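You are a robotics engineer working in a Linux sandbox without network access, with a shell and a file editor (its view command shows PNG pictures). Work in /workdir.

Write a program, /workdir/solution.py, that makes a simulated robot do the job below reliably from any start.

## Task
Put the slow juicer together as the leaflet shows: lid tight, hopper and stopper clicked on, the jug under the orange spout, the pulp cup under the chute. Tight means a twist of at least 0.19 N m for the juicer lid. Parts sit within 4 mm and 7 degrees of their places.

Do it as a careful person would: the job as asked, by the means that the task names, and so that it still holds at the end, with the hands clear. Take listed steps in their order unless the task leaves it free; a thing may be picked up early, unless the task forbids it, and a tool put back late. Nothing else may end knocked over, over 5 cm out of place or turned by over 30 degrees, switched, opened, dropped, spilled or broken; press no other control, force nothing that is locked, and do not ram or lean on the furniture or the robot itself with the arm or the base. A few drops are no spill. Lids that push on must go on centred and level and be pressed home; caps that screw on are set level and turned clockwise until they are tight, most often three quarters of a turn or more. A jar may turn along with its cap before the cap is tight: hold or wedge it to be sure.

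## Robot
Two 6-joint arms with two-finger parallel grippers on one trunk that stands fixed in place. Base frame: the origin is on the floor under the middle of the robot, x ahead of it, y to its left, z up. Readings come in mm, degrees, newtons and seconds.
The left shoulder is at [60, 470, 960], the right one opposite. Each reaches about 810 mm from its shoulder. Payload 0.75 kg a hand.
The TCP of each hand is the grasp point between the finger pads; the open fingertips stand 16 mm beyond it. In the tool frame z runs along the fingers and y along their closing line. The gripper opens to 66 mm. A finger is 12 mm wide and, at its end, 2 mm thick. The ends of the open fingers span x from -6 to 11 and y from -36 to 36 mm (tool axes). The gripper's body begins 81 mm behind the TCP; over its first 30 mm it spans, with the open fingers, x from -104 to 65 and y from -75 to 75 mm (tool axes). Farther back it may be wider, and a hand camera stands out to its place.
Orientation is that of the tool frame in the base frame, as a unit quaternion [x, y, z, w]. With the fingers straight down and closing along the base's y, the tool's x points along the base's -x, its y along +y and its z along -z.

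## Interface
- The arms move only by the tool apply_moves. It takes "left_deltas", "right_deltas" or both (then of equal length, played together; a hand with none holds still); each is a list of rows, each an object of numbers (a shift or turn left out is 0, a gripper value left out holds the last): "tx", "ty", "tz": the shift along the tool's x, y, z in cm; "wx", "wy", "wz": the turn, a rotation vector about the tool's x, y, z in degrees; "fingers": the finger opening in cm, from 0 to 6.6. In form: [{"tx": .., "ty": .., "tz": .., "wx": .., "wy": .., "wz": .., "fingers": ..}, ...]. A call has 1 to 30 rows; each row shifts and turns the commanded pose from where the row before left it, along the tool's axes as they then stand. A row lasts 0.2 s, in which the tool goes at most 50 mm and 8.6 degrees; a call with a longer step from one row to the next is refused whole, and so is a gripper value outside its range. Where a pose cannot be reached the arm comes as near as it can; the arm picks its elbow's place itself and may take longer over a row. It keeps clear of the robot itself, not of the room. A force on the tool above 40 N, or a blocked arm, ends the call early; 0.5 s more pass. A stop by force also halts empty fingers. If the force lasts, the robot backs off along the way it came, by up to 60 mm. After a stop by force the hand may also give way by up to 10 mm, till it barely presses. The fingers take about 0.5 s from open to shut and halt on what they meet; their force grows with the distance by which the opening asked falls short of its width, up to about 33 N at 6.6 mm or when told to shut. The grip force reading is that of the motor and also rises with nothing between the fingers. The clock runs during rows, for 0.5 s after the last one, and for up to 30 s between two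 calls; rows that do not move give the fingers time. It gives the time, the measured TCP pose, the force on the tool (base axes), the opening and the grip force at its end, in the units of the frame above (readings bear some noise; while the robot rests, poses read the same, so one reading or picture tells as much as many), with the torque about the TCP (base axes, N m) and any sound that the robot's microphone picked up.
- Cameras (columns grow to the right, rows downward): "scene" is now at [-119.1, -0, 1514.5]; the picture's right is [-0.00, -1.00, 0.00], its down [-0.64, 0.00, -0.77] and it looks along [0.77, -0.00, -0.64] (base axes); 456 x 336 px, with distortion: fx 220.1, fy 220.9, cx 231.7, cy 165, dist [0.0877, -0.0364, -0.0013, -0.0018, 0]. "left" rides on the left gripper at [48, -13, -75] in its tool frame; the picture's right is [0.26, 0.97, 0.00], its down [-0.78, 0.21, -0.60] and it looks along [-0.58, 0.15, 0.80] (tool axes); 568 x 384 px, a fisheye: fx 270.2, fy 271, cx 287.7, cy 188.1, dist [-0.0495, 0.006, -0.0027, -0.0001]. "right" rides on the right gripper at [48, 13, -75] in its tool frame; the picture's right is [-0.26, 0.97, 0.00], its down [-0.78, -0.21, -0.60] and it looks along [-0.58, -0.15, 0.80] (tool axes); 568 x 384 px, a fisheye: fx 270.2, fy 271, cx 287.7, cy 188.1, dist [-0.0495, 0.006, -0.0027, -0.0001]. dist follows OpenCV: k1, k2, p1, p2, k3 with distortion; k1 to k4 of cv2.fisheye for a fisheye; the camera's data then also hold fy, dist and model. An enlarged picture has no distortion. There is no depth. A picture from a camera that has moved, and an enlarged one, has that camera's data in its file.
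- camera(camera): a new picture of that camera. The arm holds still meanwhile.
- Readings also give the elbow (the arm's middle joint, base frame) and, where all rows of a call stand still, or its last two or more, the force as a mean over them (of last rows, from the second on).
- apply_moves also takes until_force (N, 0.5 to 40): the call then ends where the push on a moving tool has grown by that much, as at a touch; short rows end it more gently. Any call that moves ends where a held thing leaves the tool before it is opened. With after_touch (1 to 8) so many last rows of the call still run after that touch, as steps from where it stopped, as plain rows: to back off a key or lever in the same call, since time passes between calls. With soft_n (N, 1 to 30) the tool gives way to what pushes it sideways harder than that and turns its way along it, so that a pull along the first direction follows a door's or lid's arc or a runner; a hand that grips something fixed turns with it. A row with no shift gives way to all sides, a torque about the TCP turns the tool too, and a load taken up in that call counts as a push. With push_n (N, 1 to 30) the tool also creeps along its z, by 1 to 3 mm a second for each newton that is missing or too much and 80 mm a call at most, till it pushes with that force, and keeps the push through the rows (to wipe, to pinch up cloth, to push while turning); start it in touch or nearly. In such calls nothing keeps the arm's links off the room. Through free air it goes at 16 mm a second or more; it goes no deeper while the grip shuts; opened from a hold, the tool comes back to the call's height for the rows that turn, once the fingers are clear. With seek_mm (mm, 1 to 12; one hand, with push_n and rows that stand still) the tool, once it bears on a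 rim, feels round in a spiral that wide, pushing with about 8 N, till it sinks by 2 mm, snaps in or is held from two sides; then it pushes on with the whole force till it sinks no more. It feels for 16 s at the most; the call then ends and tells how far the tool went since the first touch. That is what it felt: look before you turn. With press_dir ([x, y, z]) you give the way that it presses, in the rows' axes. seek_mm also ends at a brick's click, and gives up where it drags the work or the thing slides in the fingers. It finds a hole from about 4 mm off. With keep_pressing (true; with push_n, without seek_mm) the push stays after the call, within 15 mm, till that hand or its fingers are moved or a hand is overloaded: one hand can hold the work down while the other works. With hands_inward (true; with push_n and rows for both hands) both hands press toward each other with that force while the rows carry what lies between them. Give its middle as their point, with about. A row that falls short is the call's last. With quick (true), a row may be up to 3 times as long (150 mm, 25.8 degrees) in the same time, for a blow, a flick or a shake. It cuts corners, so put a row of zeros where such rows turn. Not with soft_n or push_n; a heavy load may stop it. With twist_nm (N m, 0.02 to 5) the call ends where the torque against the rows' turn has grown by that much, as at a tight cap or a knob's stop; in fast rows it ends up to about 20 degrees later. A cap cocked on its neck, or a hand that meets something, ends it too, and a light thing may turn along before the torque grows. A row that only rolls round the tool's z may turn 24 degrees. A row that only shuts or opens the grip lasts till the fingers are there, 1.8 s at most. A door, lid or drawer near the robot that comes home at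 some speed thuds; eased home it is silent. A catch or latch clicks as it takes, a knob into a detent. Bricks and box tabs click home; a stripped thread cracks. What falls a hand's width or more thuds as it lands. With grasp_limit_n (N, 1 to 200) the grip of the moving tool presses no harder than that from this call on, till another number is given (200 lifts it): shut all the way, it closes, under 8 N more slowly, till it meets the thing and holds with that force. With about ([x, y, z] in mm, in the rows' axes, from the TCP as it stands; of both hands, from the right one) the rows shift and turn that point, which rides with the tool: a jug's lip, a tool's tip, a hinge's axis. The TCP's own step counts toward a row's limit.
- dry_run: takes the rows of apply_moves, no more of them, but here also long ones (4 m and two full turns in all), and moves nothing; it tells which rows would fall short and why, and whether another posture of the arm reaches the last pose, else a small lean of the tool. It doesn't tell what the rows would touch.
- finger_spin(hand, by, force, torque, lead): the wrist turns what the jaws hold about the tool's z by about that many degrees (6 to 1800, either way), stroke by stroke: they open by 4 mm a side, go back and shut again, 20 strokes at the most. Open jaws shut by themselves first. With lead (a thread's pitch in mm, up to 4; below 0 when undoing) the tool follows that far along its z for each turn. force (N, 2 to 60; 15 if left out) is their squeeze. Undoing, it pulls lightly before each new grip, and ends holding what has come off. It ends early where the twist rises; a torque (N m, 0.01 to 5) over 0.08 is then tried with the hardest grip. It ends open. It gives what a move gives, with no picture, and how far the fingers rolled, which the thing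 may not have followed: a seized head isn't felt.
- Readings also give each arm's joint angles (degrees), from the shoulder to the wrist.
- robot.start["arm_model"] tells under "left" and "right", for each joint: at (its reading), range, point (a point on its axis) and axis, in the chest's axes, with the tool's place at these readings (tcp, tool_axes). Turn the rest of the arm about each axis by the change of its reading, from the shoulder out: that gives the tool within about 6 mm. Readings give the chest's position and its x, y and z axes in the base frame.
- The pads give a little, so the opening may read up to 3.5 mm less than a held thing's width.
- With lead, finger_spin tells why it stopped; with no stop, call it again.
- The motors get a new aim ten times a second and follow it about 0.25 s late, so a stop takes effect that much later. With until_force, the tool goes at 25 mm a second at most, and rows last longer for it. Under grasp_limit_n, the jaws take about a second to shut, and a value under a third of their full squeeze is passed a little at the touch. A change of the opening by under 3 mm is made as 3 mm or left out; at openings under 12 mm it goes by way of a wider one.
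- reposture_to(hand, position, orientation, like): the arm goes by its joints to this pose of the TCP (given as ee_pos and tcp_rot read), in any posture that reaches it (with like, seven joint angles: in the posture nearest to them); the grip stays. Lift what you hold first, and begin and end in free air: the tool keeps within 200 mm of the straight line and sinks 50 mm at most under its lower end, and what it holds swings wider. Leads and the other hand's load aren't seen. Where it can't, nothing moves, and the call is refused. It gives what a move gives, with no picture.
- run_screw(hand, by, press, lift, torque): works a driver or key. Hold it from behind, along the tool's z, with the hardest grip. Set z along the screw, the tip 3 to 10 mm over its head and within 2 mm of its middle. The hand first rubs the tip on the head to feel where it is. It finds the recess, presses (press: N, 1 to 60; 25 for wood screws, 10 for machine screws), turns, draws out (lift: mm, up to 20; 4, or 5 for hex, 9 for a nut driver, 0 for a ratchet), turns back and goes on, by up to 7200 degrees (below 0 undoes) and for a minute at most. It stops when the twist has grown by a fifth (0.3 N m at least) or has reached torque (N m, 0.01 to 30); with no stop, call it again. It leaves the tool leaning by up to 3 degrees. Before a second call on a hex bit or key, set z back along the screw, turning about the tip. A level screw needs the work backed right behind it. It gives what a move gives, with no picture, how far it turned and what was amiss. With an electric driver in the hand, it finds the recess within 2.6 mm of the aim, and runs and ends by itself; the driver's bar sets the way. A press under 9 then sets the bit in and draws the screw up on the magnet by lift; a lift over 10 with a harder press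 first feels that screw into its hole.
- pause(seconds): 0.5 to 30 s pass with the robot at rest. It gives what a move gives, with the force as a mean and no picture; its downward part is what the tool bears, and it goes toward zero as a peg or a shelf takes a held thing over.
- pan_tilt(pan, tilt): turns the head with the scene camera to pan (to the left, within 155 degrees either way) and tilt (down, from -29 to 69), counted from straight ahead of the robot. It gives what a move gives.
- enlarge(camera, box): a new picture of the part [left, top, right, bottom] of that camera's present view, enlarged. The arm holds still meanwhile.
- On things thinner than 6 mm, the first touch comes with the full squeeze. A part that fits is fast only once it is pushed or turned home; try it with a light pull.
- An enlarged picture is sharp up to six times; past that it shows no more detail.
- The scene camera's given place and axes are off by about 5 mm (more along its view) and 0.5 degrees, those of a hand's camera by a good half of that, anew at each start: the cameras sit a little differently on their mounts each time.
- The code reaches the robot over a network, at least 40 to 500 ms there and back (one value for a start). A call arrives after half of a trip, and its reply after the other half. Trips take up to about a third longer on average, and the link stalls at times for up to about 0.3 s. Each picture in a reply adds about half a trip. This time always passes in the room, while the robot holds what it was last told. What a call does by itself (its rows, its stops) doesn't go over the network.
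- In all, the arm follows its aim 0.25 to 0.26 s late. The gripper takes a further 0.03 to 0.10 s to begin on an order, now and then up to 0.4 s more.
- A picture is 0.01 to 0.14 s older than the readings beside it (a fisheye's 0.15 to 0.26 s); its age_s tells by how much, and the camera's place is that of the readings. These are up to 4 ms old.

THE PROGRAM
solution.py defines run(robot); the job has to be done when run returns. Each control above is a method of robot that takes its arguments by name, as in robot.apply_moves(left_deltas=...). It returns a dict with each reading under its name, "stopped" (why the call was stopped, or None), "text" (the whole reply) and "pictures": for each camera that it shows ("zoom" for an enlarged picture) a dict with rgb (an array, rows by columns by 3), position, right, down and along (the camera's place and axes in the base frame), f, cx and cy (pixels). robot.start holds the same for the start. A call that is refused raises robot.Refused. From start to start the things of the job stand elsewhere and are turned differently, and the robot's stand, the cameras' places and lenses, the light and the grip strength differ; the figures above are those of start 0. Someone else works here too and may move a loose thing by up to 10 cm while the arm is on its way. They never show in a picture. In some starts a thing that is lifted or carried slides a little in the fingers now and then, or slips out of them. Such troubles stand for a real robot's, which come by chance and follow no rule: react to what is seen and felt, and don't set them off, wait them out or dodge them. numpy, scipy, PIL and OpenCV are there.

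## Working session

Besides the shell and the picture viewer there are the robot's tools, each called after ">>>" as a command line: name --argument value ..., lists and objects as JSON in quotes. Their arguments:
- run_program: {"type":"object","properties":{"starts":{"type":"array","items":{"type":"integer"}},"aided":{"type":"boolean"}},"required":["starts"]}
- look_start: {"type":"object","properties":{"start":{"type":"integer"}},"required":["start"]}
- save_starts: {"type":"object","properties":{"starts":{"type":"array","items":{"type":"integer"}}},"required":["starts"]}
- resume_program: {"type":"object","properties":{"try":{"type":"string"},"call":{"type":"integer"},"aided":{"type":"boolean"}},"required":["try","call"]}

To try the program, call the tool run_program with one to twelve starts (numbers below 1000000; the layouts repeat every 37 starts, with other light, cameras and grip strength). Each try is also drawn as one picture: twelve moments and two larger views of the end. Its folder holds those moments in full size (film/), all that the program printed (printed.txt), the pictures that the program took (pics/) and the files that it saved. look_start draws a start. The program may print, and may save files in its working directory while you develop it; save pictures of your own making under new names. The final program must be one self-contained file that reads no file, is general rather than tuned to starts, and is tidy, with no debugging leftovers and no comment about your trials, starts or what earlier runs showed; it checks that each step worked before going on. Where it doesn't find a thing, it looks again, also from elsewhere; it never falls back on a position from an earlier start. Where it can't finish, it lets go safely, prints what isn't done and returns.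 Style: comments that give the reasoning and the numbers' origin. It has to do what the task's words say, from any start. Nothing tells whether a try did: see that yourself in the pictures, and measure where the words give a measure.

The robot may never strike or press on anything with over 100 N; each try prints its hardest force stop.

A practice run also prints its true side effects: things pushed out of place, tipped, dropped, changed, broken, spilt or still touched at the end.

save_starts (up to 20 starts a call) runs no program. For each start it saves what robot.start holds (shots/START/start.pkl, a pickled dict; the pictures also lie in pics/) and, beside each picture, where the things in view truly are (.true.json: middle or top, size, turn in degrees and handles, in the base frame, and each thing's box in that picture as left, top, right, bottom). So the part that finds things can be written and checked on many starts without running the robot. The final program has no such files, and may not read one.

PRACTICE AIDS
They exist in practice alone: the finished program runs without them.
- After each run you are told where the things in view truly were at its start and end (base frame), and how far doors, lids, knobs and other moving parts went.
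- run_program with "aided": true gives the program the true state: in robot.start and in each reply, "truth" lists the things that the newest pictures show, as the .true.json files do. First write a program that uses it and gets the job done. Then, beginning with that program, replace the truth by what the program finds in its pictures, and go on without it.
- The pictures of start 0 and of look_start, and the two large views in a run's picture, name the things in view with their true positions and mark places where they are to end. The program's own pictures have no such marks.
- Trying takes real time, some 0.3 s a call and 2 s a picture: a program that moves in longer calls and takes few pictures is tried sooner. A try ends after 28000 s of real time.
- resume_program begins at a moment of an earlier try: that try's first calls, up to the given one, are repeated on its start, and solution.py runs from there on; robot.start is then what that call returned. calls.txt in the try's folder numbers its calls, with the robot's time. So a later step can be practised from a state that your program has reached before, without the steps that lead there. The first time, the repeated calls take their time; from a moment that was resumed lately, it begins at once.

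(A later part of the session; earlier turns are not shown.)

```bash
cd /workdir; cat src/c_arm.py; cat src/b_parts.py
```

```text
from src.b_parts import *
# ----------------------------------------------------------------------------
# What is believed. The errors of the arms and the cameras and the places of the
# things share one covariance, so that every picture improves all of them.
# ----------------------------------------------------------------------------

def six(mm, degrees):
    return np.repeat([mm, degrees], 3).astype(float)


class Belief:
    def __init__(self):
        self.x, self.cov = np.zeros(0), np.zeros((0, 0))

    def add(self, sd):
        slot = slice(len(self.x), len(self.x) + len(sd))
        self.x, self.cov = np.pad(self.x, (0, len(sd))), np.pad(self.cov, (0, len(sd)))
        self.loosen(slot, sd)
        return slot

    def loosen(self, slot, sd, keep=1.0):
        """Lets these values drift by sd; only the share `keep` of what was known of them stays."""
        self.x[slot] *= keep
        self.cov[slot] *= keep
        self.cov[:, slot] *= keep
        self.cov[slot, slot] += np.diag(np.square(sd))

    def tell(self, rows, miss, sd):
        """Takes in that rows @ x is `miss` more than believed, give or take sd."""
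        gain = self.cov @ rows.T @ np.linalg.inv(rows @ self.cov @ rows.T + np.diag(np.square(sd)))
        self.x, self.cov = self.x + gain @ miss, self.cov - gain @ rows @ self.cov


class Body:
    """A thing, a finger or a camera. It stands in the room or rides on an arm (its parent)."""

    def __init__(self, belief, name, shape=None):
        self.belief, self.name, self.shape = belief, name, shape
        self.slot = belief.add(np.zeros(6))
        self.parent = self.local = None
        self.support = 0.0  # the share of its edges that the last look at it confirmed

    def put(self, M, sd):
        self.parent, self.local = None, M
        self.belief.loosen(self.slot, sd, keep=0)

    def forget(self):
        self.parent = self.local = None

    def ride(self, parent):
        """Goes over to another parent. Where it is, and how surely, stays the same."""
        M, before, change = self.pose, self.motion(), np.eye(len(self.belief.x))
        self.parent, self.local = parent, inv(parent.pose) @ M if parent else M
        self.belief.x[self.slot] = 0
        after = self.motion()
        change[self.slot] += np.linalg.solve(after[:, self.slot], before - after)
        self.belief.cov = change @ self.belief.cov @ change.T

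    def shake(self, sd, about=None):
        """Allows that it has shifted and turned by sd, about its foot or a point in its parent's frame."""
        A = carry(np.zeros(3) if about is None else about - self.relative[:3, 3]) * sd
        self.belief.cov[self.slot, self.slot] += A @ A.T

    def settle(self, M, sd):
        """Takes in that it has come to rest at M in its parent's frame."""
        self.belief.tell(np.eye(len(self.belief.x))[self.slot], gap(self.relative, M), sd)

    @property
    def known(self):
        return self.local is not None and (not isinstance(self.parent, Body) or self.parent.known)

    @property
    def relative(self):
        return nudged(self.local, self.belief.x[self.slot])

    @property
    def pose(self):
        return self.parent.pose @ self.relative if self.parent else self.relative

    def motion(self):
        """How the believed values move this body: 6 rows, a twist about the origin."""
        rows = self.parent.motion() if self.parent else np.zeros((6, len(self.belief.x)))
        R = self.parent.pose[:3, :3] if self.parent else np.eye(3)
        rows[:, self.slot] = carry(self.pose[:3, 3]) @ np.kron(np.eye(2), R)
        return rows


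# ----------------------------------------------------------------------------
# The arms. Angles used here: the arm's azimuth, the upper arm from the vertical,
# the elbow from straight, and the wrist's roll, pitch and roll.
# ----------------------------------------------------------------------------

AXES = np.s_[np.arange(6), :3, [2, 1, 1, 2, 1, 2]]  # picks each joint's axis from the stack of their frames


class Trouble(Exception):
    """A step did not go as planned."""


class Arm:
    # Inside the joints' ranges, and away from the straight elbow and wrist, where the arm is hard to steer.
    LOW, HIGH = np.array([-165, -70, 14, -135, 8, -170]), np.array([165, 80, 158, 135, 120, 170])
    # Friction holds each joint this far short of its aim (measured by moving to and fro in small steps).
    DRAG = np.array([0.17, 0.95, 0.45, 0.27, 0.32, 0.22])
    # A joint comes to rest this far from where it is sent, since it sticks and slips (the scatter of small steps).
    JERK = np.array([0.09, 0.14, 0.35, 0.22, 0.22, 0.18])
    # N m for each degree that a joint is kept from its aim (measured by pressing a fingertip on the board).
    STIFFNESS = np.array([2.0, 4.3, 4.5, 1.0, 2.3, 0.6])
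    # Play in the gears, which the readings do not show (the scatter left when the hand camera checks them).
    PLAY = np.array([0.12, 0.15, 0.2, 0.3, 0.3, 0.3])

    def __init__(self, robot, side, belief):
        self.robot, self.side, self.belief = robot, side, belief
        model = robot.start["arm_model"][side]
        joints = np.array([*model["point"], model["tcp"]]) + robot.start["chest position"]
        self.shoulder = joints[1]
        self.links = norm(joints[[3, 5, 7]] - joints[[1, 3, 5]])
        q = self.angles(pose(np.transpose(model["tool_axes"]), joints[7]))
        self.sense = np.sign(np.sum(np.delete(model["axis"], 2, 0) * np.array(self.frames(q))[AXES], 1))
        self.zero = q - self.sense * np.delete(model["at"], 2)
        # The true tool is off the read one by an offset in each joint, the play, and a shift and lean of the whole.
        self.offset, self.play = belief.add([1, 1.5, 1.5, 2.5, 3, 2.5]), belief.add(self.PLAY)
        self.stand = belief.add([10, 6, 6, 0.4, 0.7, 0.2])
        self.fingers = {s: Body(belief, "finger", FINGERS[s]) for s in FINGERS}
        self.camera, self.held, self.taken_from, self.snapped = Body(belief, side), None, None, False
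        self.read(robot.start)
        self.aim, self.bias, self.drag = self.q.copy(), np.zeros(6), self.DRAG.copy()
        self.lag_cov = np.array([np.diag([0.3, 0.2 * d]) ** 2 for d in self.DRAG])
        self.camera.parent = self
        self.camera.local = inv(self.tool(self.q)) @ View(robot.start["pictures"][side]).pose
        belief.loosen(self.camera.slot, six(3, 0.3))

    def read(self, reply):
        # The angles are read to 0.1 degree, which is 1 mm at the tool; the TCP's reading is ten times finer.
        q, tcp = self.sense * np.delete(reply[self.side + "_joint angles"], 2) + self.zero, reply[self.side + "_ee_pos"]
        levers = (self.tool(q + 0.01 * np.eye(6)) - self.tool(q))[:, :3, 3].T / 0.01
        self.q = q + levers.T @ np.linalg.solve(levers @ levers.T + 4 * np.eye(3), tcp - self.tool(q)[:3, 3])
        self.opening = reply[self.side + "_finger_gap"]
        self.force = np.array(reply[self.side + "_wrist_force"])
        for s, finger in self.fingers.items():
            finger.parent, finger.local = self, pose(p=(0, s * self.opening / 2, 0))

    def frames(self, q):
        """The frame after each joint, and the tool's."""
        q, M, out = np.asarray(q, float), pose(p=self.shoulder), []
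        for k, (axis, length) in enumerate(zip((2, 1, 1, 2, 1, 2), (0, *self.links[:2], 0, 0, self.links[2]))):
            out.append(M @ hinge(axis, q[..., k]))
            M = out[-1] @ pose(p=length * UP)
        return out + [M]

    def tool(self, q):
        return self.frames(q)[-1]

    def angles(self, H):
        """The angles that put the tool at H (or at a stack of poses), elbow up."""
        upper, fore, hand = self.links
        w = H[..., :3, 3] - hand * H[..., :3, 2] - self.shoulder
        cos = (norm(w) ** 2 - upper ** 2 - fore ** 2) / (2 * upper * fore)
        elbow = np.arccos(np.clip(cos, -1, 1))
        rise = np.arctan2(norm(w[..., :2]), w[..., 2]) - np.arctan2(fore * np.sin(elbow), upper + fore * np.cos(elbow))
        q = np.degrees([np.arctan2(w[..., 1], w[..., 0]), rise, elbow])
        W = hinge(1, -q[1] - q[2]) @ spin(-q[0]) @ H
        wrist = np.degrees([np.arctan2(W[..., 1, 2], W[..., 0, 2]), np.arccos(np.clip(W[..., 2, 2], -1, 1)),
                            np.arctan2(W[..., 2, 1], -W[..., 2, 0])])
        return np.moveaxis(np.concatenate([q, wrist]), 0, -1)

    def errors(self):
        x, base = self.belief.x, pose(p=self.shoulder)
        return x[self.offset] + x[self.play], nudged(base, x[self.stand]) @ inv(base)

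    def true(self, q):
        """Where the tool is believed to be when the arm reads q."""
        joints, stand = self.errors()
        return stand @ self.tool(q + joints)

    def reading_for(self, H, spare=0):
        """What the arm has to read for the tool truly to be at H, and whether it gets there with degrees to spare."""
        joints, stand = self.errors()
        q = self.angles(inv(stand) @ H)
        inside = np.all((q - joints > self.LOW + spare * np.array([1, 1, 3, 1, 1, 1])) & (q - joints < self.HIGH - spare), -1)
        return q - joints, inside & (q[..., 2] > 5)

    @property
    def pose(self):
        return self.true(self.q)

    def jacobian(self):
        """The twist about the origin that one degree of each joint gives."""
        joints, stand = self.errors()
        frames = stand @ np.array(self.frames(self.q + joints)[:6])
        axes = frames[AXES]
        return np.c_[np.radians(np.cross(frames[:, :3, 3], axes)), axes].T

    def motion(self):
        rows = np.zeros((6, len(self.belief.x)))
        rows[:, self.offset] = rows[:, self.play] = self.jacobian()
        rows[:, self.stand] = carry(self.shoulder)
        return rows

    def burden(self, q):
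        """How hard the shoulder works: 0 near the body, 1 at a reach of 710 mm. Its sag and friction grow with it."""
        return (max(norm(self.tool(q)[:2, 3] - self.shoulder[:2]) - 330, 0) / 380) ** 2

    def friction(self, q):
        return self.drag * [1, 1 + 0.6 * self.burden(q), 1, 1, 1, 1]

    def lag(self, q, way):
        """Reading less aim for joints that last moved in the given ways."""
        return np.array([0, 0.2 + 1.6 * self.burden(q), 0.05, 0, 0.15, 0]) + self.bias - way * self.friction(q)

    def learn_lag(self, aim, way, moved):
        """After a free move, the joints that were driven tell how they sag and how large their friction is."""
        miss = self.q - aim - self.lag(self.q, way)
        for j in np.nonzero(way)[0]:
            row, cov = np.array([1, -way[j]]), self.lag_cov[j] + np.diag([0.1 + 0.004 * moved[j], 0.005]) ** 2
            gain = cov @ row / (row @ cov @ row + 0.15 ** 2)
            self.bias[j] += gain[0] * miss[j]
            self.drag[j] = np.clip(self.drag[j] + gain[1] * miss[j], 0.6 * self.DRAG[j], 2 * self.DRAG[j])
            self.lag_cov[j] = cov - np.outer(gain, row @ cov)

    def send(self, rows, **options):
        """One call of apply_moves. Tells why it ended early, if it did."""
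        before = self.q
        self.reply = self.robot.apply_moves(**{self.side + "_deltas": rows}, **options)
        self.read(self.reply)
        self.snapped |= "snap" in self.reply["text"]
        keep = 0.98 * np.exp(-np.abs(self.q - before).max() / 40)
        self.belief.loosen(self.play, self.PLAY * np.sqrt(1 - keep ** 2), keep)
        cut = self.reply["stopped"] or ("out of reach" if "out of reach" in self.reply["text"] else None)
        if cut:  # the robot now aims at the pose that it read at the stop, which was a little earlier
            self.aim = self.q - self.lag(self.q, 0)
            self.lag_cov[:, 0, 0] += self.drag ** 2
        return cut

    def steps(self, aims, **options):
        """Sends rows that take the robot's aim through these angles. Tells why they ended early, if they did."""
        poses = [self.tool(self.aim)]
        for a, b in zip([self.aim] + aims, aims):  # a row may go 50 mm
            poses += list(self.tool(np.linspace(a, b, int(stride(self.tool(a), self.tool(b)) / 44) + 2)[1:]))
        rows, self.aim = [row_between(A, B) for A, B in zip(poses, poses[1:])], aims[-1].copy()
        for k in range(0, len(rows), 30):
            cut = self.send(rows[k:k + 30], **options)
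            if cut:
                return cut
        return None

    def run(self, path, pace=30, touching=False, **options):
        """Moves so that the arm reads the angles of the path in turn, at `pace` mm a row.

        Every joint is aimed past its goal by its lag. One that has no way to go is left as it sticks. In free air
        the friction's share is taken back at the end, or the joints would creep on.
        """
        aims, last, since, driven = [self.aim], self.q, self.q, np.zeros(6)
        for goal in path:
            way = np.where(np.abs(goal - since) > 0.05, np.sign(goal - since), 0)
            driven, since = np.where(way != 0, way, driven), np.where(way != 0, goal, since)
            count = int(stride(self.tool(last), self.tool(goal)) / pace) + 1
            for q in np.linspace(last, goal, count + 1)[1:]:
                aims.append(np.where(way != 0, q - self.lag(q, way), aims[-1]))
            last = goal
        before, end = self.q, aims[-1]
        cut = self.steps(aims[1:] + ([end] if touching else [end] * 3 + [end - driven * self.friction(last)]), **options)
        if not cut and not touching:
            self.learn_lag(end, driven, np.abs(self.q - before))
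        return cut

    def relax(self):
        """Aims at where the arm is, so that it no longer pushes on what it touches."""
        return self.steps([self.q - self.lag(self.q, 0)])

    def line(self, *goals, step=12):
        """The readings along straight lines through these true poses."""
        A, path = self.pose, []
        for B in goals:
            count = int(stride(A, B) / step) + 1
            path += [nudged(A, gap(A, B) * k / count) for k in range(1, count + 1)]
            A = B
        q, fine = self.reading_for(np.array(path))
        if not fine[-1] or np.abs(np.diff(np.vstack([self.q, q]), axis=0)).max() > 40:
            raise Trouble(f"the {self.side} hand cannot reach")
        return q

    def miss(self, H, point):
        """The twist, about a point that rides on the tool, that would take the tool to H."""
        twist = gap(self.pose, H)
        twist[:3] = apply(H, point) - apply(self.pose, point)
        return twist

    def steer(self, H, point, caution):
        """The readings for a short step that brings a point of the tool to its place at H.

        A joint jerks whenever it moves, so beside the shoulder only those are used that gain more than their jerk
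        (times `caution`) costs. The elbow jerks too much to be of use.
        """
        slack = six(0.3, 1.5)
        J, miss = carry(-apply(self.pose, point)) @ self.jacobian() / slack[:, None], self.miss(H, point) / slack
        options = []
        for used in itertools.product((0, 1), [1], [0], (0, 1), (0, 1), (0, 1)):
            A = J * used
            step = np.linalg.solve(A.T @ A + np.eye(6) / 4 ** 2, A.T @ miss)
            options.append((np.sum((A @ step - miss) ** 2) + np.sum((caution * self.JERK * A) ** 2), step))
        return self.q + min(options, key=lambda option: option[0])[1]

    def pressing(self, H, point, force):
        """Readings past H by what each joint gives under a force (base axes) at a point that rides on the tool.

        A plain step downward would push mostly along the fingers, where the arm is stiffest, and shove the work aside.
        """
        levers = (carry(-apply(H, point)) @ self.jacobian())[:3]
        return self.reading_for(H)[0] + np.degrees(force @ levers) / 1000 / self.STIFFNESS

    def grip(self, opening, rows=2, **options):
        return self.send([{"fingers": opening / 10}] + [{"tx": 0}] * rows, **options)

    def limbs(self):
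        """Upper arm and forearm, as far as they hide things or are in the way."""
        joints, stand = self.errors()
        frames = self.frames(self.q + joints)
        return Shape(Wire(apply(stand, [frames[k][:3, 3] for k in (1, 2, 4)]), 42))


def stride(A, B):
    """The size of a step in mm; a degree counts 5.5 mm, about as in the limits of a row."""
    twist = gap(A, B)
    return max(norm(twist[:3]), 5.5 * norm(twist[3:]))


def row_between(A, B):
    step = inv(A) @ B
    return dict(zip(("tx", "ty", "tz", "wx", "wy", "wz"), map(float, [*step[:3, 3] / 10, *rotvec(step[:3, :3])])))
from src.a_geo import *
# ----------------------------------------------------------------------------
# The things. Each has its origin under the middle of its foot, z up its axis and
# x, y as the robot's when it is turned as the leaflet shows. The sizes were
# measured by fitting these outlines to close-up pictures (good to about 0.3 mm).
# ----------------------------------------------------------------------------

C = "crease"
TABLE = 745  # the height of the table's top


def post(azimuth, half_width):
    return Hull(apply(spin(azimuth), block((51.2, 54.2), (-half_width, half_width), (7.5, 50)).corners))


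SHAPES = {
    "board": Shape(block((-170, 170), (-400, 400), (0, 12), 1.5, creases=True)),
    "motor": Shape(Lathe([(0, 0), (64, 0), (67.8, 4), (68.1, 14, C), (62, 117, C), (61.8, 123), (61, 124.2), (0, 124.2)]),
                   block((-14.7, 14.7), (-14.7, 14.7), (122, 134.4), 2.5),
                   Lathe([(0, 130), (6, 130), (6, 157.3), (2.8, 162, C), (0, 162)])),
    "cup": Shape(Lathe([(0, 0), (31, 0), (32.9, 1.3), (35.9, 100, C), (33.9, 100, C), (30.8, 3), (0, 3)])),
    "jug": Shape(Lathe([(0, 0), (36.7, 0, C), (40.1, 92, C), (37.9, 92, C), (34.5, 3), (0, 3)], clear=True),
                 Wire([(-41, 0, 76.4), (-57.3, 0, 76), (-62, 0, 73.5), (-65.3, 0, 67.2), (-64.7, 0, 34.3),
                       (-62.2, 0, 27.2), (-56.7, 0, 22.8), (-39, 0, 21)], 5)),
    "sieve": Shape(Lathe([(0, 0), (15, 0), (26.5, 8.8), (34, 20.5), (42.3, 20.5), (42.3, 29.7, C), (32.4, 29.9, C),
                          (32.4, 20.5, C), (25.5, 9.5), (14.5, 1.5), (0, 1.5)])),
    "bowl": Shape(Lathe([(16, 0), (59.6, 0, C), (60.1, 78, C), (56.4, 78, C), (56.6, 6), (16, 6)], clear=True),
                  Lathe([(59.8, 60), (61.1, 60), (61.1, 63.2), (59.8, 63.2)]),
                  block((-15.4, 15.4), (59.6, 103.5), (0.4, 23.2), 2.5),
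                  block((-7.7, 7.7), (-95.8, -59.5), (0.2, 15.4), 2),
                  Lathe([(6.8, 0), (11.1, 0), (11.2, 21.5, C), (6.8, 21.8, C)], at=(0, -105, 0))),
    "stopper": Shape(Lathe([(0, 0), (4.5, 0), (6.3, 2), (6.3, 11.5), (12, 11.5), (12, 25.8), (10.6, 28, C), (0, 28)])),
    "cage": Shape(Lathe([(50.4, 50), (54.8, 50.3), (54.8, 61.8, C), (50.3, 62, C)]),
                  Lathe([(50.4, 0), (54.5, 0), (54.6, 7.5, C), (50.3, 7.9, C)]),
                  post(-45, 4), post(135, 4), post(45, 3.5), post(-135, 3.5)),
    "strainer": Shape(Lathe([(33.1, 0), (35.8, 0), (36.7, 7.3), (47, 57), (48, 63.3), (54.5, 63.3), (54.5, 68),
                             (45.8, 68, C), (44.4, 55.5), (34.5, 7.3)])),
    "auger": Shape(Lathe([(0, 0), (29.5, 0), (31.4, 20), (26.3, 39.7), (19.3, 51.2), (8.3, 60), (8.4, 72.6),
                          (7, 75, C), (0, 75)])),
    "lid": Shape(Lathe([(61.5, 0), (64.1, 0), (64.3, 14.4), (62.5, 16.6, C), (27.5, 16.6), (24.3, 18.5, C), (24.2, 74, C),
                        (20.5, 74, C), (20.5, 13), (61.5, 13)])),
    "hopper": Shape(Lathe([(25, 0), (29.2, 0), (29.3, 13.1), (33.2, 15), (47.1, 37.8), (47.2, 50, C), (43.9, 50, C),
                           (44, 39), (30.5, 16.9, C), (21.3, 16.9, C), (21.3, 14), (25, 14)])),
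    "pusher": Shape(Lathe([(0, 0), (17.5, 0), (19.6, 2), (19.4, 52), (26.7, 52), (26.9, 56.3, C), (12.6, 59.8, C),
                           (12, 92), (14.9, 94.8), (12.9, 101, C), (0, 101)])),
}


# Mean colours in the terms of View.tones (lightness, blueness, greenness), less that of the board.
# The plainest come first: they are looked for in this order, and what is found explains its edges away.
COLOURS = {"motor": (-0.4, 0.5, -0.15), "lid": (-0.6, 0.75, -0.15), "cup": (-0.9, 0.6, -0.15), "sieve": (-0.6, 0.7, -0.2),
           "strainer": (-0.8, 0.35, -0.15), "pusher": (-0.95, 0.3, -0.2), "hopper": (0, 0.4, -0.15),
           "auger": (-0.75, -0.45, -0.1), "cage": (0.05, 0.35, -0.15), "bowl": (-0.25, 0.25, -0.15),
           "jug": (-0.25, 0.2, -0.15), "stopper": (-0.45, 0.35, 1.1)}
ORANGE = (-0.6, -1.3, 0)  # the last solid of the jug, the bowl and the cage, which shows how they are turned


def finger_shape(side):
    """One finger in the tool frame, with y counted from the middle of its tip's inner face."""
    def slices(*rows):
        return Hull([(x, side * y, z) for z, xs, ys in rows for x in xs for y in ys])

    return Shape(slices((16, (-1.2, 8.4), (0.1, 1.6)), (-38, (-20, 19.2), (5.1, 25.2))),
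                 slices((-34, (-19, 19), (4.7, 24)), (-47, (-24, 27), (5, 27)), (-58, (-24, 27), (5, 27)),
                        (-60, (-17, 18), (3, 27)), (-82, (-17, 18), (3, 27))))


FINGERS = {side: finger_shape(side) for side in (1, -1)}
# The rail, the wrist, the housing on the tool's -x side and the hand camera on its +x side.
HAND = Shape(block((-26, 26), (-76, 76), (-113, -81)), block((-32, 32), (-32, 32), (-225, -100)),
             block((-104, -26), (-26, 26), (-142, -81)), block((26, 66), (-28, 28), (-102, -72)))

# The beam that bears the shoulders, with the margin that the robot keeps from it (mapped by dry_run).
BEAM = Shape(block((-200, 192), (-700, 700), (0, 846), 15))

# The leaflet stands behind the board; this is the room kept free for it, in the board's frame.
LEAFLET = Shape(Hull([(x, y, z) for x, z in ((195, 0), (420, 0), (270, 290), (330, 290)) for y in (-240, 260)]))


@dataclass
class Part:
    """How a part is held and where it belongs."""

    base: str        # the thing that it goes onto or beside
    seat: tuple      # where its foot belongs, in the frame of that thing
    lead: float      # how far it goes down from the first rim that it must pass
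    radius: float    # it is pinched by its wall at this radius (0: it is taken round its middle) ...
    height: float    # ... and height,
    width: float     # where it is this thick
    taper: float = 0.0   # and leans outward by so many degrees
    period: float = 0.0  # after how many degrees it looks the same again (0: it is round)
    drop: float = 0.0    # how far it is let fall where the fingers cannot follow it
    proud: float = 0.0   # how far above its seat it stays until it is screwed or pressed home
    under: str = ""      # once this other part is in place, it cannot be taken up again


# In the leaflet's order. The places of the cup and the jug are scaled from its view from above.
PARTS = {
    "cup": Part("motor", (0, 110, 0), 0, 34.6, 88, 2, taper=1.8),
    "jug": Part("motor", (0, -114, 0), 0, 38.7, 80, 2.2, taper=2.1, period=360, under="bowl"),
    "sieve": Part("jug", (0, 0, 71.5), 21, 37.4, 28.5, 10, drop=3, under="bowl"),
    "bowl": Part("motor", (0, 0, 125), 38, 58.3, 69, 3.7, period=360, under="stopper"),
    "stopper": Part("bowl", (0, -105, 10.3), 11.5, 0, 21, 24, proud=1),
    "cage": Part("bowl", (0, 0, 8), 70, 52.6, 58, 4.5, period=180, drop=23, under="strainer"),
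    "strainer": Part("bowl", (0, 0, 8), 70, 50.2, 66, 8.7, drop=14, under="auger"),
    "auger": Part("bowl", (0, 0, 10.2), 68, 0, 68, 16.7, under="lid"),
    "lid": Part("bowl", (0, 0, 64), 14, 0, 50, 48.5, proud=7, under="hopper"),
    "hopper": Part("lid", (0, 0, 60), 14, 45.6, 44, 3.3, proud=1, under="pusher"),
    "pusher": Part("hopper", (0, 0, -35), 52, 0, 92, 26.5),
}
```

```bash
cd /workdir; cat src/a_geo.py; cat lg.sh; ls runs | tail -30; du -sh runs; df -h /workdir | tail -1
```

```text
import functools
import itertools
from dataclasses import dataclass

import cv2
import numpy as np
from scipy.spatial import ConvexHull
from scipy.spatial.transform import Rotation
from src.z_log import LOG, LOG2

# ----------------------------------------------------------------------------
# Poses: 4 x 4 matrices, mm and degrees
# ----------------------------------------------------------------------------

UP = np.array([0.0, 0.0, 1.0])


def pose(R=np.eye(3), p=(0, 0, 0)):
    M = np.eye(4)
    M[:3, :3], M[:3, 3] = R, p
    return M


def inv(M):
    return pose(M[:3, :3].T, -M[:3, :3].T @ M[:3, 3])


def hinge(axis, angle):
    """Turns about x, y or z (0, 1, 2), for one angle or an array of them."""
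    a = np.radians(angle)
    M = np.zeros(np.shape(a) + (4, 4)) + np.eye(4)
    i, j = (axis + 1) % 3, (axis + 2) % 3
    M[..., i, i], M[..., i, j], M[..., j, i], M[..., j, j] = np.cos(a), -np.sin(a), np.sin(a), np.cos(a)
    return M


def rot(v):
    """Rotation matrix of a rotation vector."""
    return cv2.Rodrigues(np.radians(v))[0]


def rotvec(R):
    return Rotation.from_matrix(R).as_rotvec(degrees=True)


def spin(angle):
    return hinge(2, angle)


def apply(M, P):
    """Points P carried by the pose M; a stack of poses gives a stack of point sets."""
    shift = M[:3, 3] if M.ndim == 2 else M[..., None, :3, 3]
    return np.asarray(P, float) @ np.swapaxes(M[..., :3, :3], -1, -2) + shift


def shifted(M, d):
    return pose(p=d) @ M


def nudged(M, twist):
    """M shifted by twist[:3] and turned about its own origin by twist[3:] (base axes)."""
    return pose(rot(twist[3:]) @ M[:3, :3], M[:3, 3] + twist[:3])


def carry(p):
    """Turns a twist about the point p into the same motion as a twist about the origin."""
    return np.block([[np.eye(3), np.radians(np.cross(np.eye(3), p))], [np.zeros((3, 3)), np.eye(3)]])


def gap(A, B):
    """The twist that takes A to B."""
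    return np.r_[B[:3, 3] - A[:3, 3], rotvec(B[:3, :3] @ A[:3, :3].T)]


def norm(v):
    return np.sqrt(np.sum(np.square(v), axis=-1))


def unit(v):
    return v / np.maximum(norm(v), 1e-9)[..., None]


def lean(M):
    """Angle between a part's axis and the vertical."""
    return np.degrees(np.arccos(np.clip(M[2, 2], -1, 1)))


def yaw(M):
    return np.degrees(np.arctan2(M[1, 0] - M[0, 1], M[0, 0] + M[1, 1]))


def wrap(angle, period=360):
    return (angle + period / 2) % period - period / 2


# ----------------------------------------------------------------------------
# Solids. Each tells the distance of points from it (for clearance and for what
# hides what) and the edges that an eye sees of it: points, the direction
# across the edge, and whether the edge is an outline or a crease.
# ----------------------------------------------------------------------------

def spaced(a, b, step):
    n = max(1, int(round(np.linalg.norm(b - a) / step)))
    return a + (b - a) * ((np.arange(n) + 0.5) / n)[:, None]


class Lathe:
    """A turned solid. The (r, z) profile runs counter-clockwise; a third value marks a crease that shows."""

    CELL, PAD = 0.5, 12

    def __init__(self, profile, at=(0, 0, 0), clear=False):
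        self.rz = np.array([p[:2] for p in profile], float)
        self.creased = np.array([len(p) > 2 for p in profile])
        self.at, self.clear = np.array(at, float), clear
        d = np.roll(self.rz, -1, 0) - self.rz
        self.normal = unit(d[:, ::-1] * [1, -1])
        before = np.roll(d, 1, 0)
        self.convex = before[:, 0] * d[:, 1] - before[:, 1] * d[:, 0] > 0
        self.low, self.high = np.array([0, self.rz[:, 1].min() - self.PAD]), self.rz.max(0) + self.PAD
        grid = np.stack(np.meshgrid(*[np.arange(a, b + 1, self.CELL) for a, b in zip(self.low, self.high)],
                                    indexing="ij"), -1)
        far, inside = np.full(grid.shape[:2], 1e9), np.zeros(grid.shape[:2], bool)
        for a, e in zip(self.rz, d):
            q = grid - a
            if a[0] > 0 or e[0] != 0:
                far = np.minimum(far, norm(q - np.clip(q @ e / (e @ e), 0, 1)[..., None] * e))
            if e[1] != 0:
                t = (q[..., 1] + 1e-6) / e[1]
                inside ^= (t >= 0) & (t < 1) & (q[..., 0] < t * e[0])
        self.table = np.where(inside, -far, far)
        r = self.rz[:, 0].max()
        self.box = self.at + np.array([[-r, -r, self.rz[:, 1].min()], [r, r, self.rz[:, 1].max()]])

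    def dist(self, P):
        P = P - self.at
        r, z = np.hypot(P[..., 0], P[..., 1]), P[..., 2]
        rc, zc = np.minimum(r, self.high[0]), np.clip(z, self.low[1], self.high[1])
        i, j = (rc / self.CELL + 0.5).astype(int), ((zc - self.low[1]) / self.CELL + 0.5).astype(int)
        return self.table[i, j] + np.hypot(r - rc, z - zc)

    def skin(self, step):
        rings = [ring(r, z, step)[0] for a, b in zip(self.rz, np.roll(self.rz, -1, 0))
                 for r, z in np.vstack([a, spaced(a, b, step)[1:]]) if r > 0]
        return np.vstack(rings) + self.at

    def edges(self, eye, step):
        eye, out = eye - self.at, []
        for i, (r, z) in enumerate(self.rz):
            na, nb = self.normal[i - 1], self.normal[i]
            if r > 0 and (self.convex[i] or self.creased[i]):
                X, radial = ring(r, z, step)
                view = eye - X
                flat = np.sum(view * radial, 1)
                fa, fb = na[0] * flat + na[1] * view[:, 2] > 0, nb[0] * flat + nb[1] * view[:, 2] > 0
                outline = (fa != fb) & self.convex[i]
                keep = outline | (self.creased[i] & (fa & fb | self.clear))
                N = unit(np.cross(np.cross(UP, radial), view))
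                N *= np.sign(np.sum(N * ((na + nb)[0] * radial + (na + nb)[1] * UP), 1))[:, None]
                out.append((X[keep], N[keep], outline[keep]))
            if nb[0] > 0.05:
                cos = (nb[0] * r - nb[1] * (eye[2] - z)) / (nb[0] * np.hypot(*eye[:2]) + 1e-9)
                if abs(cos) < 1:
                    rz = spaced(self.rz[i], self.rz[(i + 1) % len(self.rz)], step)
                    for a in np.arctan2(eye[1], eye[0]) + np.arccos(cos) * np.array([-1, 1]):
                        axes = np.array([[np.cos(a), np.sin(a), 0], UP])
                        out.append((rz @ axes, np.tile(nb @ axes, (len(rz), 1)), np.ones(len(rz), bool)))
        X, N, outline = map(np.concatenate, zip(*out))
        return X + self.at, N, outline


def ring(r, z, step):
    a = np.linspace(0, 2 * np.pi, max(8, int(2 * np.pi * r / step)), endpoint=False)
    radial = np.c_[np.cos(a), np.sin(a), 0 * a]
    return radial * r + z * UP, radial


class Hull:
    """A convex solid round some corners, grown by a rounding radius."""

    clear = False

    def __init__(self, corners, radius=0.0, creases=False):
        self.corners, self.radius, self.creases = np.array(corners, float), radius, creases
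        hull = ConvexHull(self.corners)
        self.planes = np.unique(hull.equations.round(6), axis=0)
        self.lines = [(self.corners[np.intersect1d(hull.simplices[f], hull.simplices[g])],
                       hull.equations[f, :3], hull.equations[g, :3])
                      for f in range(len(hull.simplices)) for g in hull.neighbors[f]
                      if f < g and hull.equations[f, :3] @ hull.equations[g, :3] < 0.9999]
        self.box = np.array([self.corners.min(0) - radius, self.corners.max(0) + radius])

    def dist(self, P):
        return (P @ self.planes[:, :3].T + self.planes[:, 3]).max(-1) - self.radius

    def skin(self, step):
        points = [np.vstack([ends, spaced(*ends, step)]) + self.radius * unit(na + nb) for ends, na, nb in self.lines]
        grid = np.array(list(itertools.product(*[spaced(a[None], b[None], step)[:, 0] for a, b in self.box.T])))
        depth = grid @ self.planes[:, :3].T + self.planes[:, 3] - self.radius
        onto_faces = grid - depth.max(1)[:, None] * self.planes[depth.argmax(1), :3]
        return np.vstack(points + [onto_faces[(np.abs(depth.max(1)) < step * 0.6) & (self.dist(onto_faces) < 0.1)]])

    def edges(self, eye, step):
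        out = []
        for (a, b), na, nb in self.lines:
            facing = int(na @ (eye - a) > 0) + int(nb @ (eye - a) > 0)
            if facing == 1 or (facing == 2 and self.creases):
                X = spaced(a, b, step)
                N = unit(np.cross(b - a, eye - a))
                N = N * np.sign(N @ (na + nb))
                out.append((X + self.radius * (N if facing == 1 else unit(na + nb)), np.tile(N, (len(X), 1)),
                            np.full(len(X), facing == 1)))
        return tuple(map(np.concatenate, zip(*out))) if out else (np.zeros((0, 3)), np.zeros((0, 3)), np.zeros(0, bool))


def block(xs, ys, zs, radius=0.0, creases=False):
    return Hull(list(itertools.product(*[(a + radius, b - radius) for a, b in (xs, ys, zs)])), radius, creases)


class Wire:
    """A round rod along a path."""

    clear = False

    def __init__(self, path, radius):
        self.path, self.radius = np.array(path, float), radius
        self.box = np.array([self.path.min(0) - radius, self.path.max(0) + radius])

    def dist(self, P):
        d = 1e9
        for a, b in zip(self.path, self.path[1:]):
            q, e = P - a, b - a
            d = np.minimum(d, norm(q - np.clip(q @ e / (e @ e), 0, 1)[..., None] * e))
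        return d - self.radius

    def skin(self, step):
        middle = np.vstack([spaced(a, b, step) for a, b in zip(self.path, self.path[1:])])
        return np.vstack([middle + self.radius * d for d in np.vstack([np.eye(3), -np.eye(3)])])

    def edges(self, eye, step):
        out = []
        for a, b in zip(self.path, self.path[1:]):
            X = spaced(a, b, step)
            N = np.tile(unit(np.cross(b - a, eye - a)), (len(X), 1))
            out += [(X + s * self.radius * N, s * N, np.ones(len(X), bool)) for s in (-1, 1)]
        return tuple(map(np.concatenate, zip(*out)))


class Shape:
    """A rigid thing made of solids."""

    def __init__(self, *solids):
        self.solids, self.skins = solids, {}
        boxes = np.vstack([s.box for s in solids])
        self.box = np.array([boxes.min(0), boxes.max(0)])
        self.middle, self.reach = self.box.mean(0), norm(self.box[1] - self.box[0]) / 2

    def dist(self, P):
        return np.min([s.dist(P) for s in self.solids], 0)

    def skin(self, step):
        """Points on the surface, about one to each cube of this size."""
        if step not in self.skins:
            P = np.vstack([s.skin(step) for s in self.solids])
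            P = P[np.argsort(-norm(P - self.middle))]
            self.skins[step] = P[np.unique(np.round(P / step), axis=0, return_index=True)[1]]
        return self.skins[step]

    def edges(self, eye, step):
        found = [s.edges(eye, step) for s in self.solids]
        which = np.concatenate([np.full(len(f[0]), k) for k, f in enumerate(found)])
        return (*map(np.concatenate, zip(*found)), which)

    def hides(self, P, eye, grow=-0.4, which=None):
        """Which points lie behind this shape (grown by so many mm), seen from the eye.

        For the shape's own edges, `which` names the solid of each: a convex one cannot hide its own.
        """
        hidden = np.zeros(len(P), bool)
        ray = eye - P
        length = norm(ray)
        ray = ray / length[:, None] + 1e-12
        for index, solid in enumerate(self.solids):
            if solid.clear:
                continue
            t = (solid.box[:, None] + max(grow, 0) * np.array([-1, 1])[:, None, None] - P) / ray
            t0, t1 = np.maximum(t.min(0).max(1), 0), np.minimum(t.max(0).min(1), length)
            k = np.nonzero((t0 < t1) & ~hidden & ((which != index) | isinstance(solid, Lathe)))[0]
            if len(k) == 0:
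                continue
            if isinstance(solid, Hull):
                rate = ray[k] @ solid.planes[:, :3].T
                cut = (solid.radius + grow - solid.planes[:, 3] - P[k] @ solid.planes[:, :3].T) / rate
                hidden[k] = (np.maximum(np.where(rate < 0, cut, 0).max(1), t0[k])
                             < np.minimum(np.where(rate > 0, cut, 1e9).min(1), t1[k]))
                continue
            t = t0[k]
            while len(k):  # step along the rays by the free distance, 1.5 mm at least
                d = solid.dist(P[k] + t[:, None] * ray[k]) - grow
                hidden[k[d < 0]] = True
                t = t + np.maximum(d, 1.5)
                go_on = (d >= 0) & (t < t1[k])
                k, t = k[go_on], t[go_on]
        return hidden


# ----------------------------------------------------------------------------
# Pictures
# ----------------------------------------------------------------------------

class View:
    """A picture with its lens and its camera's pose."""

    def __init__(self, picture):
        self.lens = picture
        axes = np.array([picture["right"], picture["down"], picture["along"]]).T
        self.pose = pose(Rotation.from_matrix(axes).as_matrix(), picture["position"])
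        rgb = cv2.GaussianBlur(np.asarray(picture["rgb"], np.float32), (0, 0), 0.8)
        self.size = np.array(rgb.shape[1::-1])
        # Logarithms make an edge equally strong in any light; the offset keeps the grain of dark pixels small.
        r, g, b = np.log(rgb + 25).transpose(2, 0, 1)
        self.tones = np.dstack([(r + g + b) / 3, 1.5 * (b - r), 2.5 * (g - (r + b) / 2)])
        corner = norm(np.maximum([picture["cx"], picture["cy"]], self.size - [picture["cx"], picture["cy"]]))
        self.half_angle = 1.15 if picture.get("model") == "fisheye" else np.arctan(corner / picture["f"])
        self.camera, self.on_camera, self.maps = None, None, {}

    def mount(self, camera, given):
        """Ties the view to a camera's body; `given` is where the robot reckoned that camera to be."""
        self.camera, self.on_camera = camera, inv(given) @ self.pose
        return self

    def follow(self):
        """Takes the pose that is now believed of the camera."""
        self.pose = self.camera.pose @ self.on_camera

    def project(self, P):
        x, y, z = np.moveaxis(apply(inv(self.pose), P), -1, 0)
        lens = self.lens
        if lens.get("model") == "fisheye":
            r = np.hypot(x, y)
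            angle = np.arctan2(r, z)
            scale = angle * np.polyval([*lens["dist"][::-1], 1], angle ** 2) / np.maximum(r, 1e-9)
            x, y = x * scale, y * scale
        else:
            z = np.maximum(z, 1e-3)
            x, y = x / z, y / z
            if "dist" in lens:
                k1, k2, p1, p2, k3 = lens["dist"]
                r2 = np.minimum(x * x + y * y, 2.5)
                scale = np.polyval([k3, k2, k1, 1], r2)
                x, y = (x * scale + 2 * p1 * x * y + p2 * (r2 + 2 * x * x),
                        y * scale + 2 * p2 * x * y + p1 * (r2 + 2 * y * y))
        return np.stack([lens["f"] * x + lens["cx"], lens.get("fy", lens["f"]) * y + lens["cy"]], -1)

    def shows(self, uv, margin=3):
        inside = np.all((uv > margin) & (uv < self.size - 1 - margin), -1)
        if self.lens.get("model") == "fisheye":  # the lens's round image ends about 280 px from its middle
            inside &= norm(uv - [self.lens["cx"], self.lens["cy"]]) < 272 - margin
        return inside

    def sample(self, uv, image=None):
        flat = uv.reshape(-1, uv.shape[-2], 2).astype(np.float32)
        out = cv2.remap(self.tones if image is None else image, flat, None, cv2.INTER_LINEAR,
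                        borderMode=cv2.BORDER_REPLICATE)
        return out.reshape(*uv.shape[:-1], -1)

    def across(self, X, N):
        """Pixels of edge points, the unit direction across the edge, and pixels per mm along it."""
        uv = self.project(X)
        g = (self.project(X + 0.2 * N) - uv) / 0.2
        return uv, unit(g), norm(g)

    def strength(self, uv, d, reach):
        """How strong an edge lies at each half pixel within reach across the given ones."""
        s = np.arange(-reach - 1, reach + 1.25, 0.5)
        line = uv[:, None] + s[:, None] * d[:, None]
        side = 1.5 * (d[:, ::-1] * [1, -1])[:, None]
        a, b, c = self.sample(line - side), self.sample(line), self.sample(line + side)
        mean = (a + b + c) / 3
        slope = (mean[:, 2:] - mean[:, :-2])
        # What changes along the edge is texture or an edge that crosses this one.
        return s[1:-1], np.maximum(norm(slope) - 0.6 * norm(c - a)[:, 1:-1] / 3, 0), slope

    def match(self, X, N, reach):
        """For each edge point of a model: how many mm along N the picture has that edge, and how surely."""
        uv, d, scale = self.across(X, N)
        s, power, _ = self.strength(uv, d, reach)
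        peak = (power[:, 1:-1] >= power[:, :-2]) & (power[:, 1:-1] > power[:, 2:])
        merit = np.where(peak, power[:, 1:-1] / (power[:, 1:-1] + 0.08), 0) * np.exp(-(s[1:-1] / reach) ** 2)
        row, k = np.arange(len(X)), merit.argmax(1) + 1
        a, b, c = power[row, k - 1], power[row, k], power[row, k + 1]
        px = s[k] + 0.25 * (a - c) / np.minimum(a - 2 * b + c, -1e-6)
        sure = np.where(merit.max(1) > 0, b ** 2 / (b ** 2 + 0.035 ** 2), 0)
        return np.clip(px, -reach, reach) / scale, scale, sure

    def edge_maps(self, slack):
        """Per direction (8 over half a turn): how near each pixel is to an edge, less the clutter around it."""
        if slack not in self.maps:
            gx, gy = (cv2.Sobel(self.tones, cv2.CV_32F, *o, scale=1 / 8) for o in ((1, 0), (0, 1)))
            xx, xy, yy = (gx * gx).sum(2), (gx * gy).sum(2), (gy * gy).sum(2)
            maps = []
            for a in np.arange(8) * np.pi / 8:
                c, s = np.float32(np.cos(a)), np.float32(np.sin(a))
                on = np.maximum(c * c * xx + 2 * c * s * xy + s * s * yy, 0)
                power = np.maximum(np.sqrt(on) - 2 * np.sqrt(np.maximum(xx + yy - on, 0)), 0) ** 2
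                power = cv2.dilate(power / (power + 0.04 ** 2), np.ones((2 * (slack // 2) + 1,) * 2))
                maps.append(cv2.GaussianBlur(power, (0, 0), 0.6 * slack) - 0.7 * cv2.blur(power, (8 * slack + 9,) * 2))
            self.maps[slack] = np.array(maps)
        return self.maps[slack]

    def agreement(self, maps, uv, d):
        """Mean of edge maps at pixels uv (..., n, 2), whose edges face the directions d (n, 2)."""
        bins = np.round(np.arctan2(d[..., 1], d[..., 0]) * 8 / np.pi).astype(int) % 8
        u, v = (np.clip(uv[..., k] + 0.5, 0, self.size[k] - 1).astype(int) for k in (0, 1))
        return maps[bins, v, u].mean(-1)

    def likeness(self, tone):
        """How near each pixel is to this colour, from 0 to 1. The scales are about twice the scatter between lights."""
        return np.exp(-0.5 * np.sum(np.square((self.tones - np.float32(tone)) / np.float32([0.4, 0.35, 0.3])), -1))
f () 
{ 
    awk -v a=$2 -v b=$3 '{n=substr($0,2,4)+0} n>=a&&n<=b' runs/$1/log.txt | grep -v -E "^\[....\] +(enter|let_go|verify|plan .* None)" | sed 's/| true c-motor/|/; s/est-true//' | cut -c1-135
}
033_start2
033_start3
033_start4
033_start5
033_start7
034_start4
035_start13
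035_start4
035_start5
036_start0
036_start19
036_start2
036_start4
036_start5
036_start7
037_start0
038_start11
038_start19
038_start3
038_start37
038_start8
038_start9
039_start1
039_start10
039_start12
039_start13
039_start14
039_start15
039_start19
039_start6
19G	runs
/dev/vda        252G   21G   61G  26% /
```

```bash
cd /workdir; . ./lg.sh; grep -n "== FIT\|PRINT\|MOVED\|GONE" runs/039_start12/log.txt | cut -c1-140; a=$(grep "FIT stopper" runs/039_start12/log.txt | head -1 | cut -c2-5); b=$(grep "FIT cage" runs/039_start12/log.txt | head -1 | cut -c2-5); f 039_start12 $((10#$a)) $((10#$b))
```

```text
15:[  16] == FIT cup t 44.3 cpu 24 02:33:54
37:[  87] == FIT jug t 178.7 cpu 49 02:36:09
67:[ 160] == FIT sieve t 325.7 cpu 81 02:38:43
84:[ 200] == FIT bowl t 401.0 cpu 99 02:40:13
103:[ 254] == FIT stopper t 502.4 cpu 122 02:42:18
143:[ 377]     MOVED stopper [ 1.  1. -1.] tilt 9 3
149:[ 390] == FIT cage t 782.9 cpu 173 02:48:34
169:[ 446] == FIT strainer t 891.2 cpu 199 02:50:32
187:[ 506] == FIT auger t 1000.4 cpu 219 02:52:20
210:[ 586] == FIT lid t 1150.0 cpu 245 02:55:01
238:[ 679]     MOVED stopper [ 4. -1.  0.] tilt 0 0
243:[ 687] == FIT hopper t 1374.1 cpu 287 02:59:08
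270:[ 783] == FIT pusher t 1555.0 cpu 322 03:02:10
303:[ 851] PRINT The juicer is put together.bash: 10#: invalid integer constant (error token is "10#")
```

```bash
cd /workdir; . ./lg.sh; grep -n "== FIT\|PRINT\|MOVED\|GONE" runs/039_start13/log.txt | cut -c1-140; a=$(grep "FIT stopper" runs/039_start13/log.txt | head -1 | cut -c2-5); b=$(grep "FIT cage" runs/039_start13/log.txt | head -1 | cut -c2-5); f 039_start13 $((10#$a)) $((10#$b))
```

```text
15:[  16] == FIT cup t 48.8 cpu 28 02:33:35
32:[  67] == FIT jug t 144.5 cpu 47 02:35:11
35:[  69]      MOVED jug [64. 40.  0.] tilt 0 0
36:[  71]      GONE [('jug', 0.15)]
41:[  72] PRINT Trying again: the jug is not where it was.
44:[  77] == FIT jug t 169.0 cpu 55 02:35:33
63:[ 124] == FIT sieve t 256.9 cpu 82 02:37:23
81:[ 174] == FIT bowl t 336.4 cpu 100 02:38:48
88:[ 185]      MOVED bowl [-6. -3.  1.] tilt 0 1
102:[ 234] == FIT stopper t 448.4 cpu 128 02:41:04
126:[ 289]     GONE [('pusher', 0.17)]
144:[ 358]     MOVED stopper [-1. -1. -4.] tilt 2 5
145:[ 360]     MOVED stopper [-1.  0.  5.] tilt 6 2
149:[ 363] PRINT Trying again: the stopper did not click.
152:[ 365]      MOVED stopper [ 0. -1. -6.] tilt 2 0
169:[ 383] == FIT stopper t 717.9 cpu 190 02:47:22
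173:[ 393]      MOVED stopper [-2.  1.  4.] tilt 0 1
186:[ 439] == FIT cage t 828.7 cpu 208 02:49:34
206:[ 499] == FIT strainer t 934.5 cpu 233 02:51:29
224:[ 561] == FIT auger t 1042.3 cpu 255 02:53:14
247:[ 648] == FIT lid t 1200.9 cpu 278 02:56:06
271:[ 717]     MOVED hopper [ 0.  2. -5.] tilt 12 0
272:[ 722]     GONE [('hopper', 0.2)]
284:[ 752] == FIT hopper t 1424.3 cpu 321 03:00:20
311:[ 846] == FIT pusher t 1587.9 cpu 354 03:03:07
343:[ 908] PRINT The juicer is put together.bash: 10#: invalid integer constant (error token is "10#")
```

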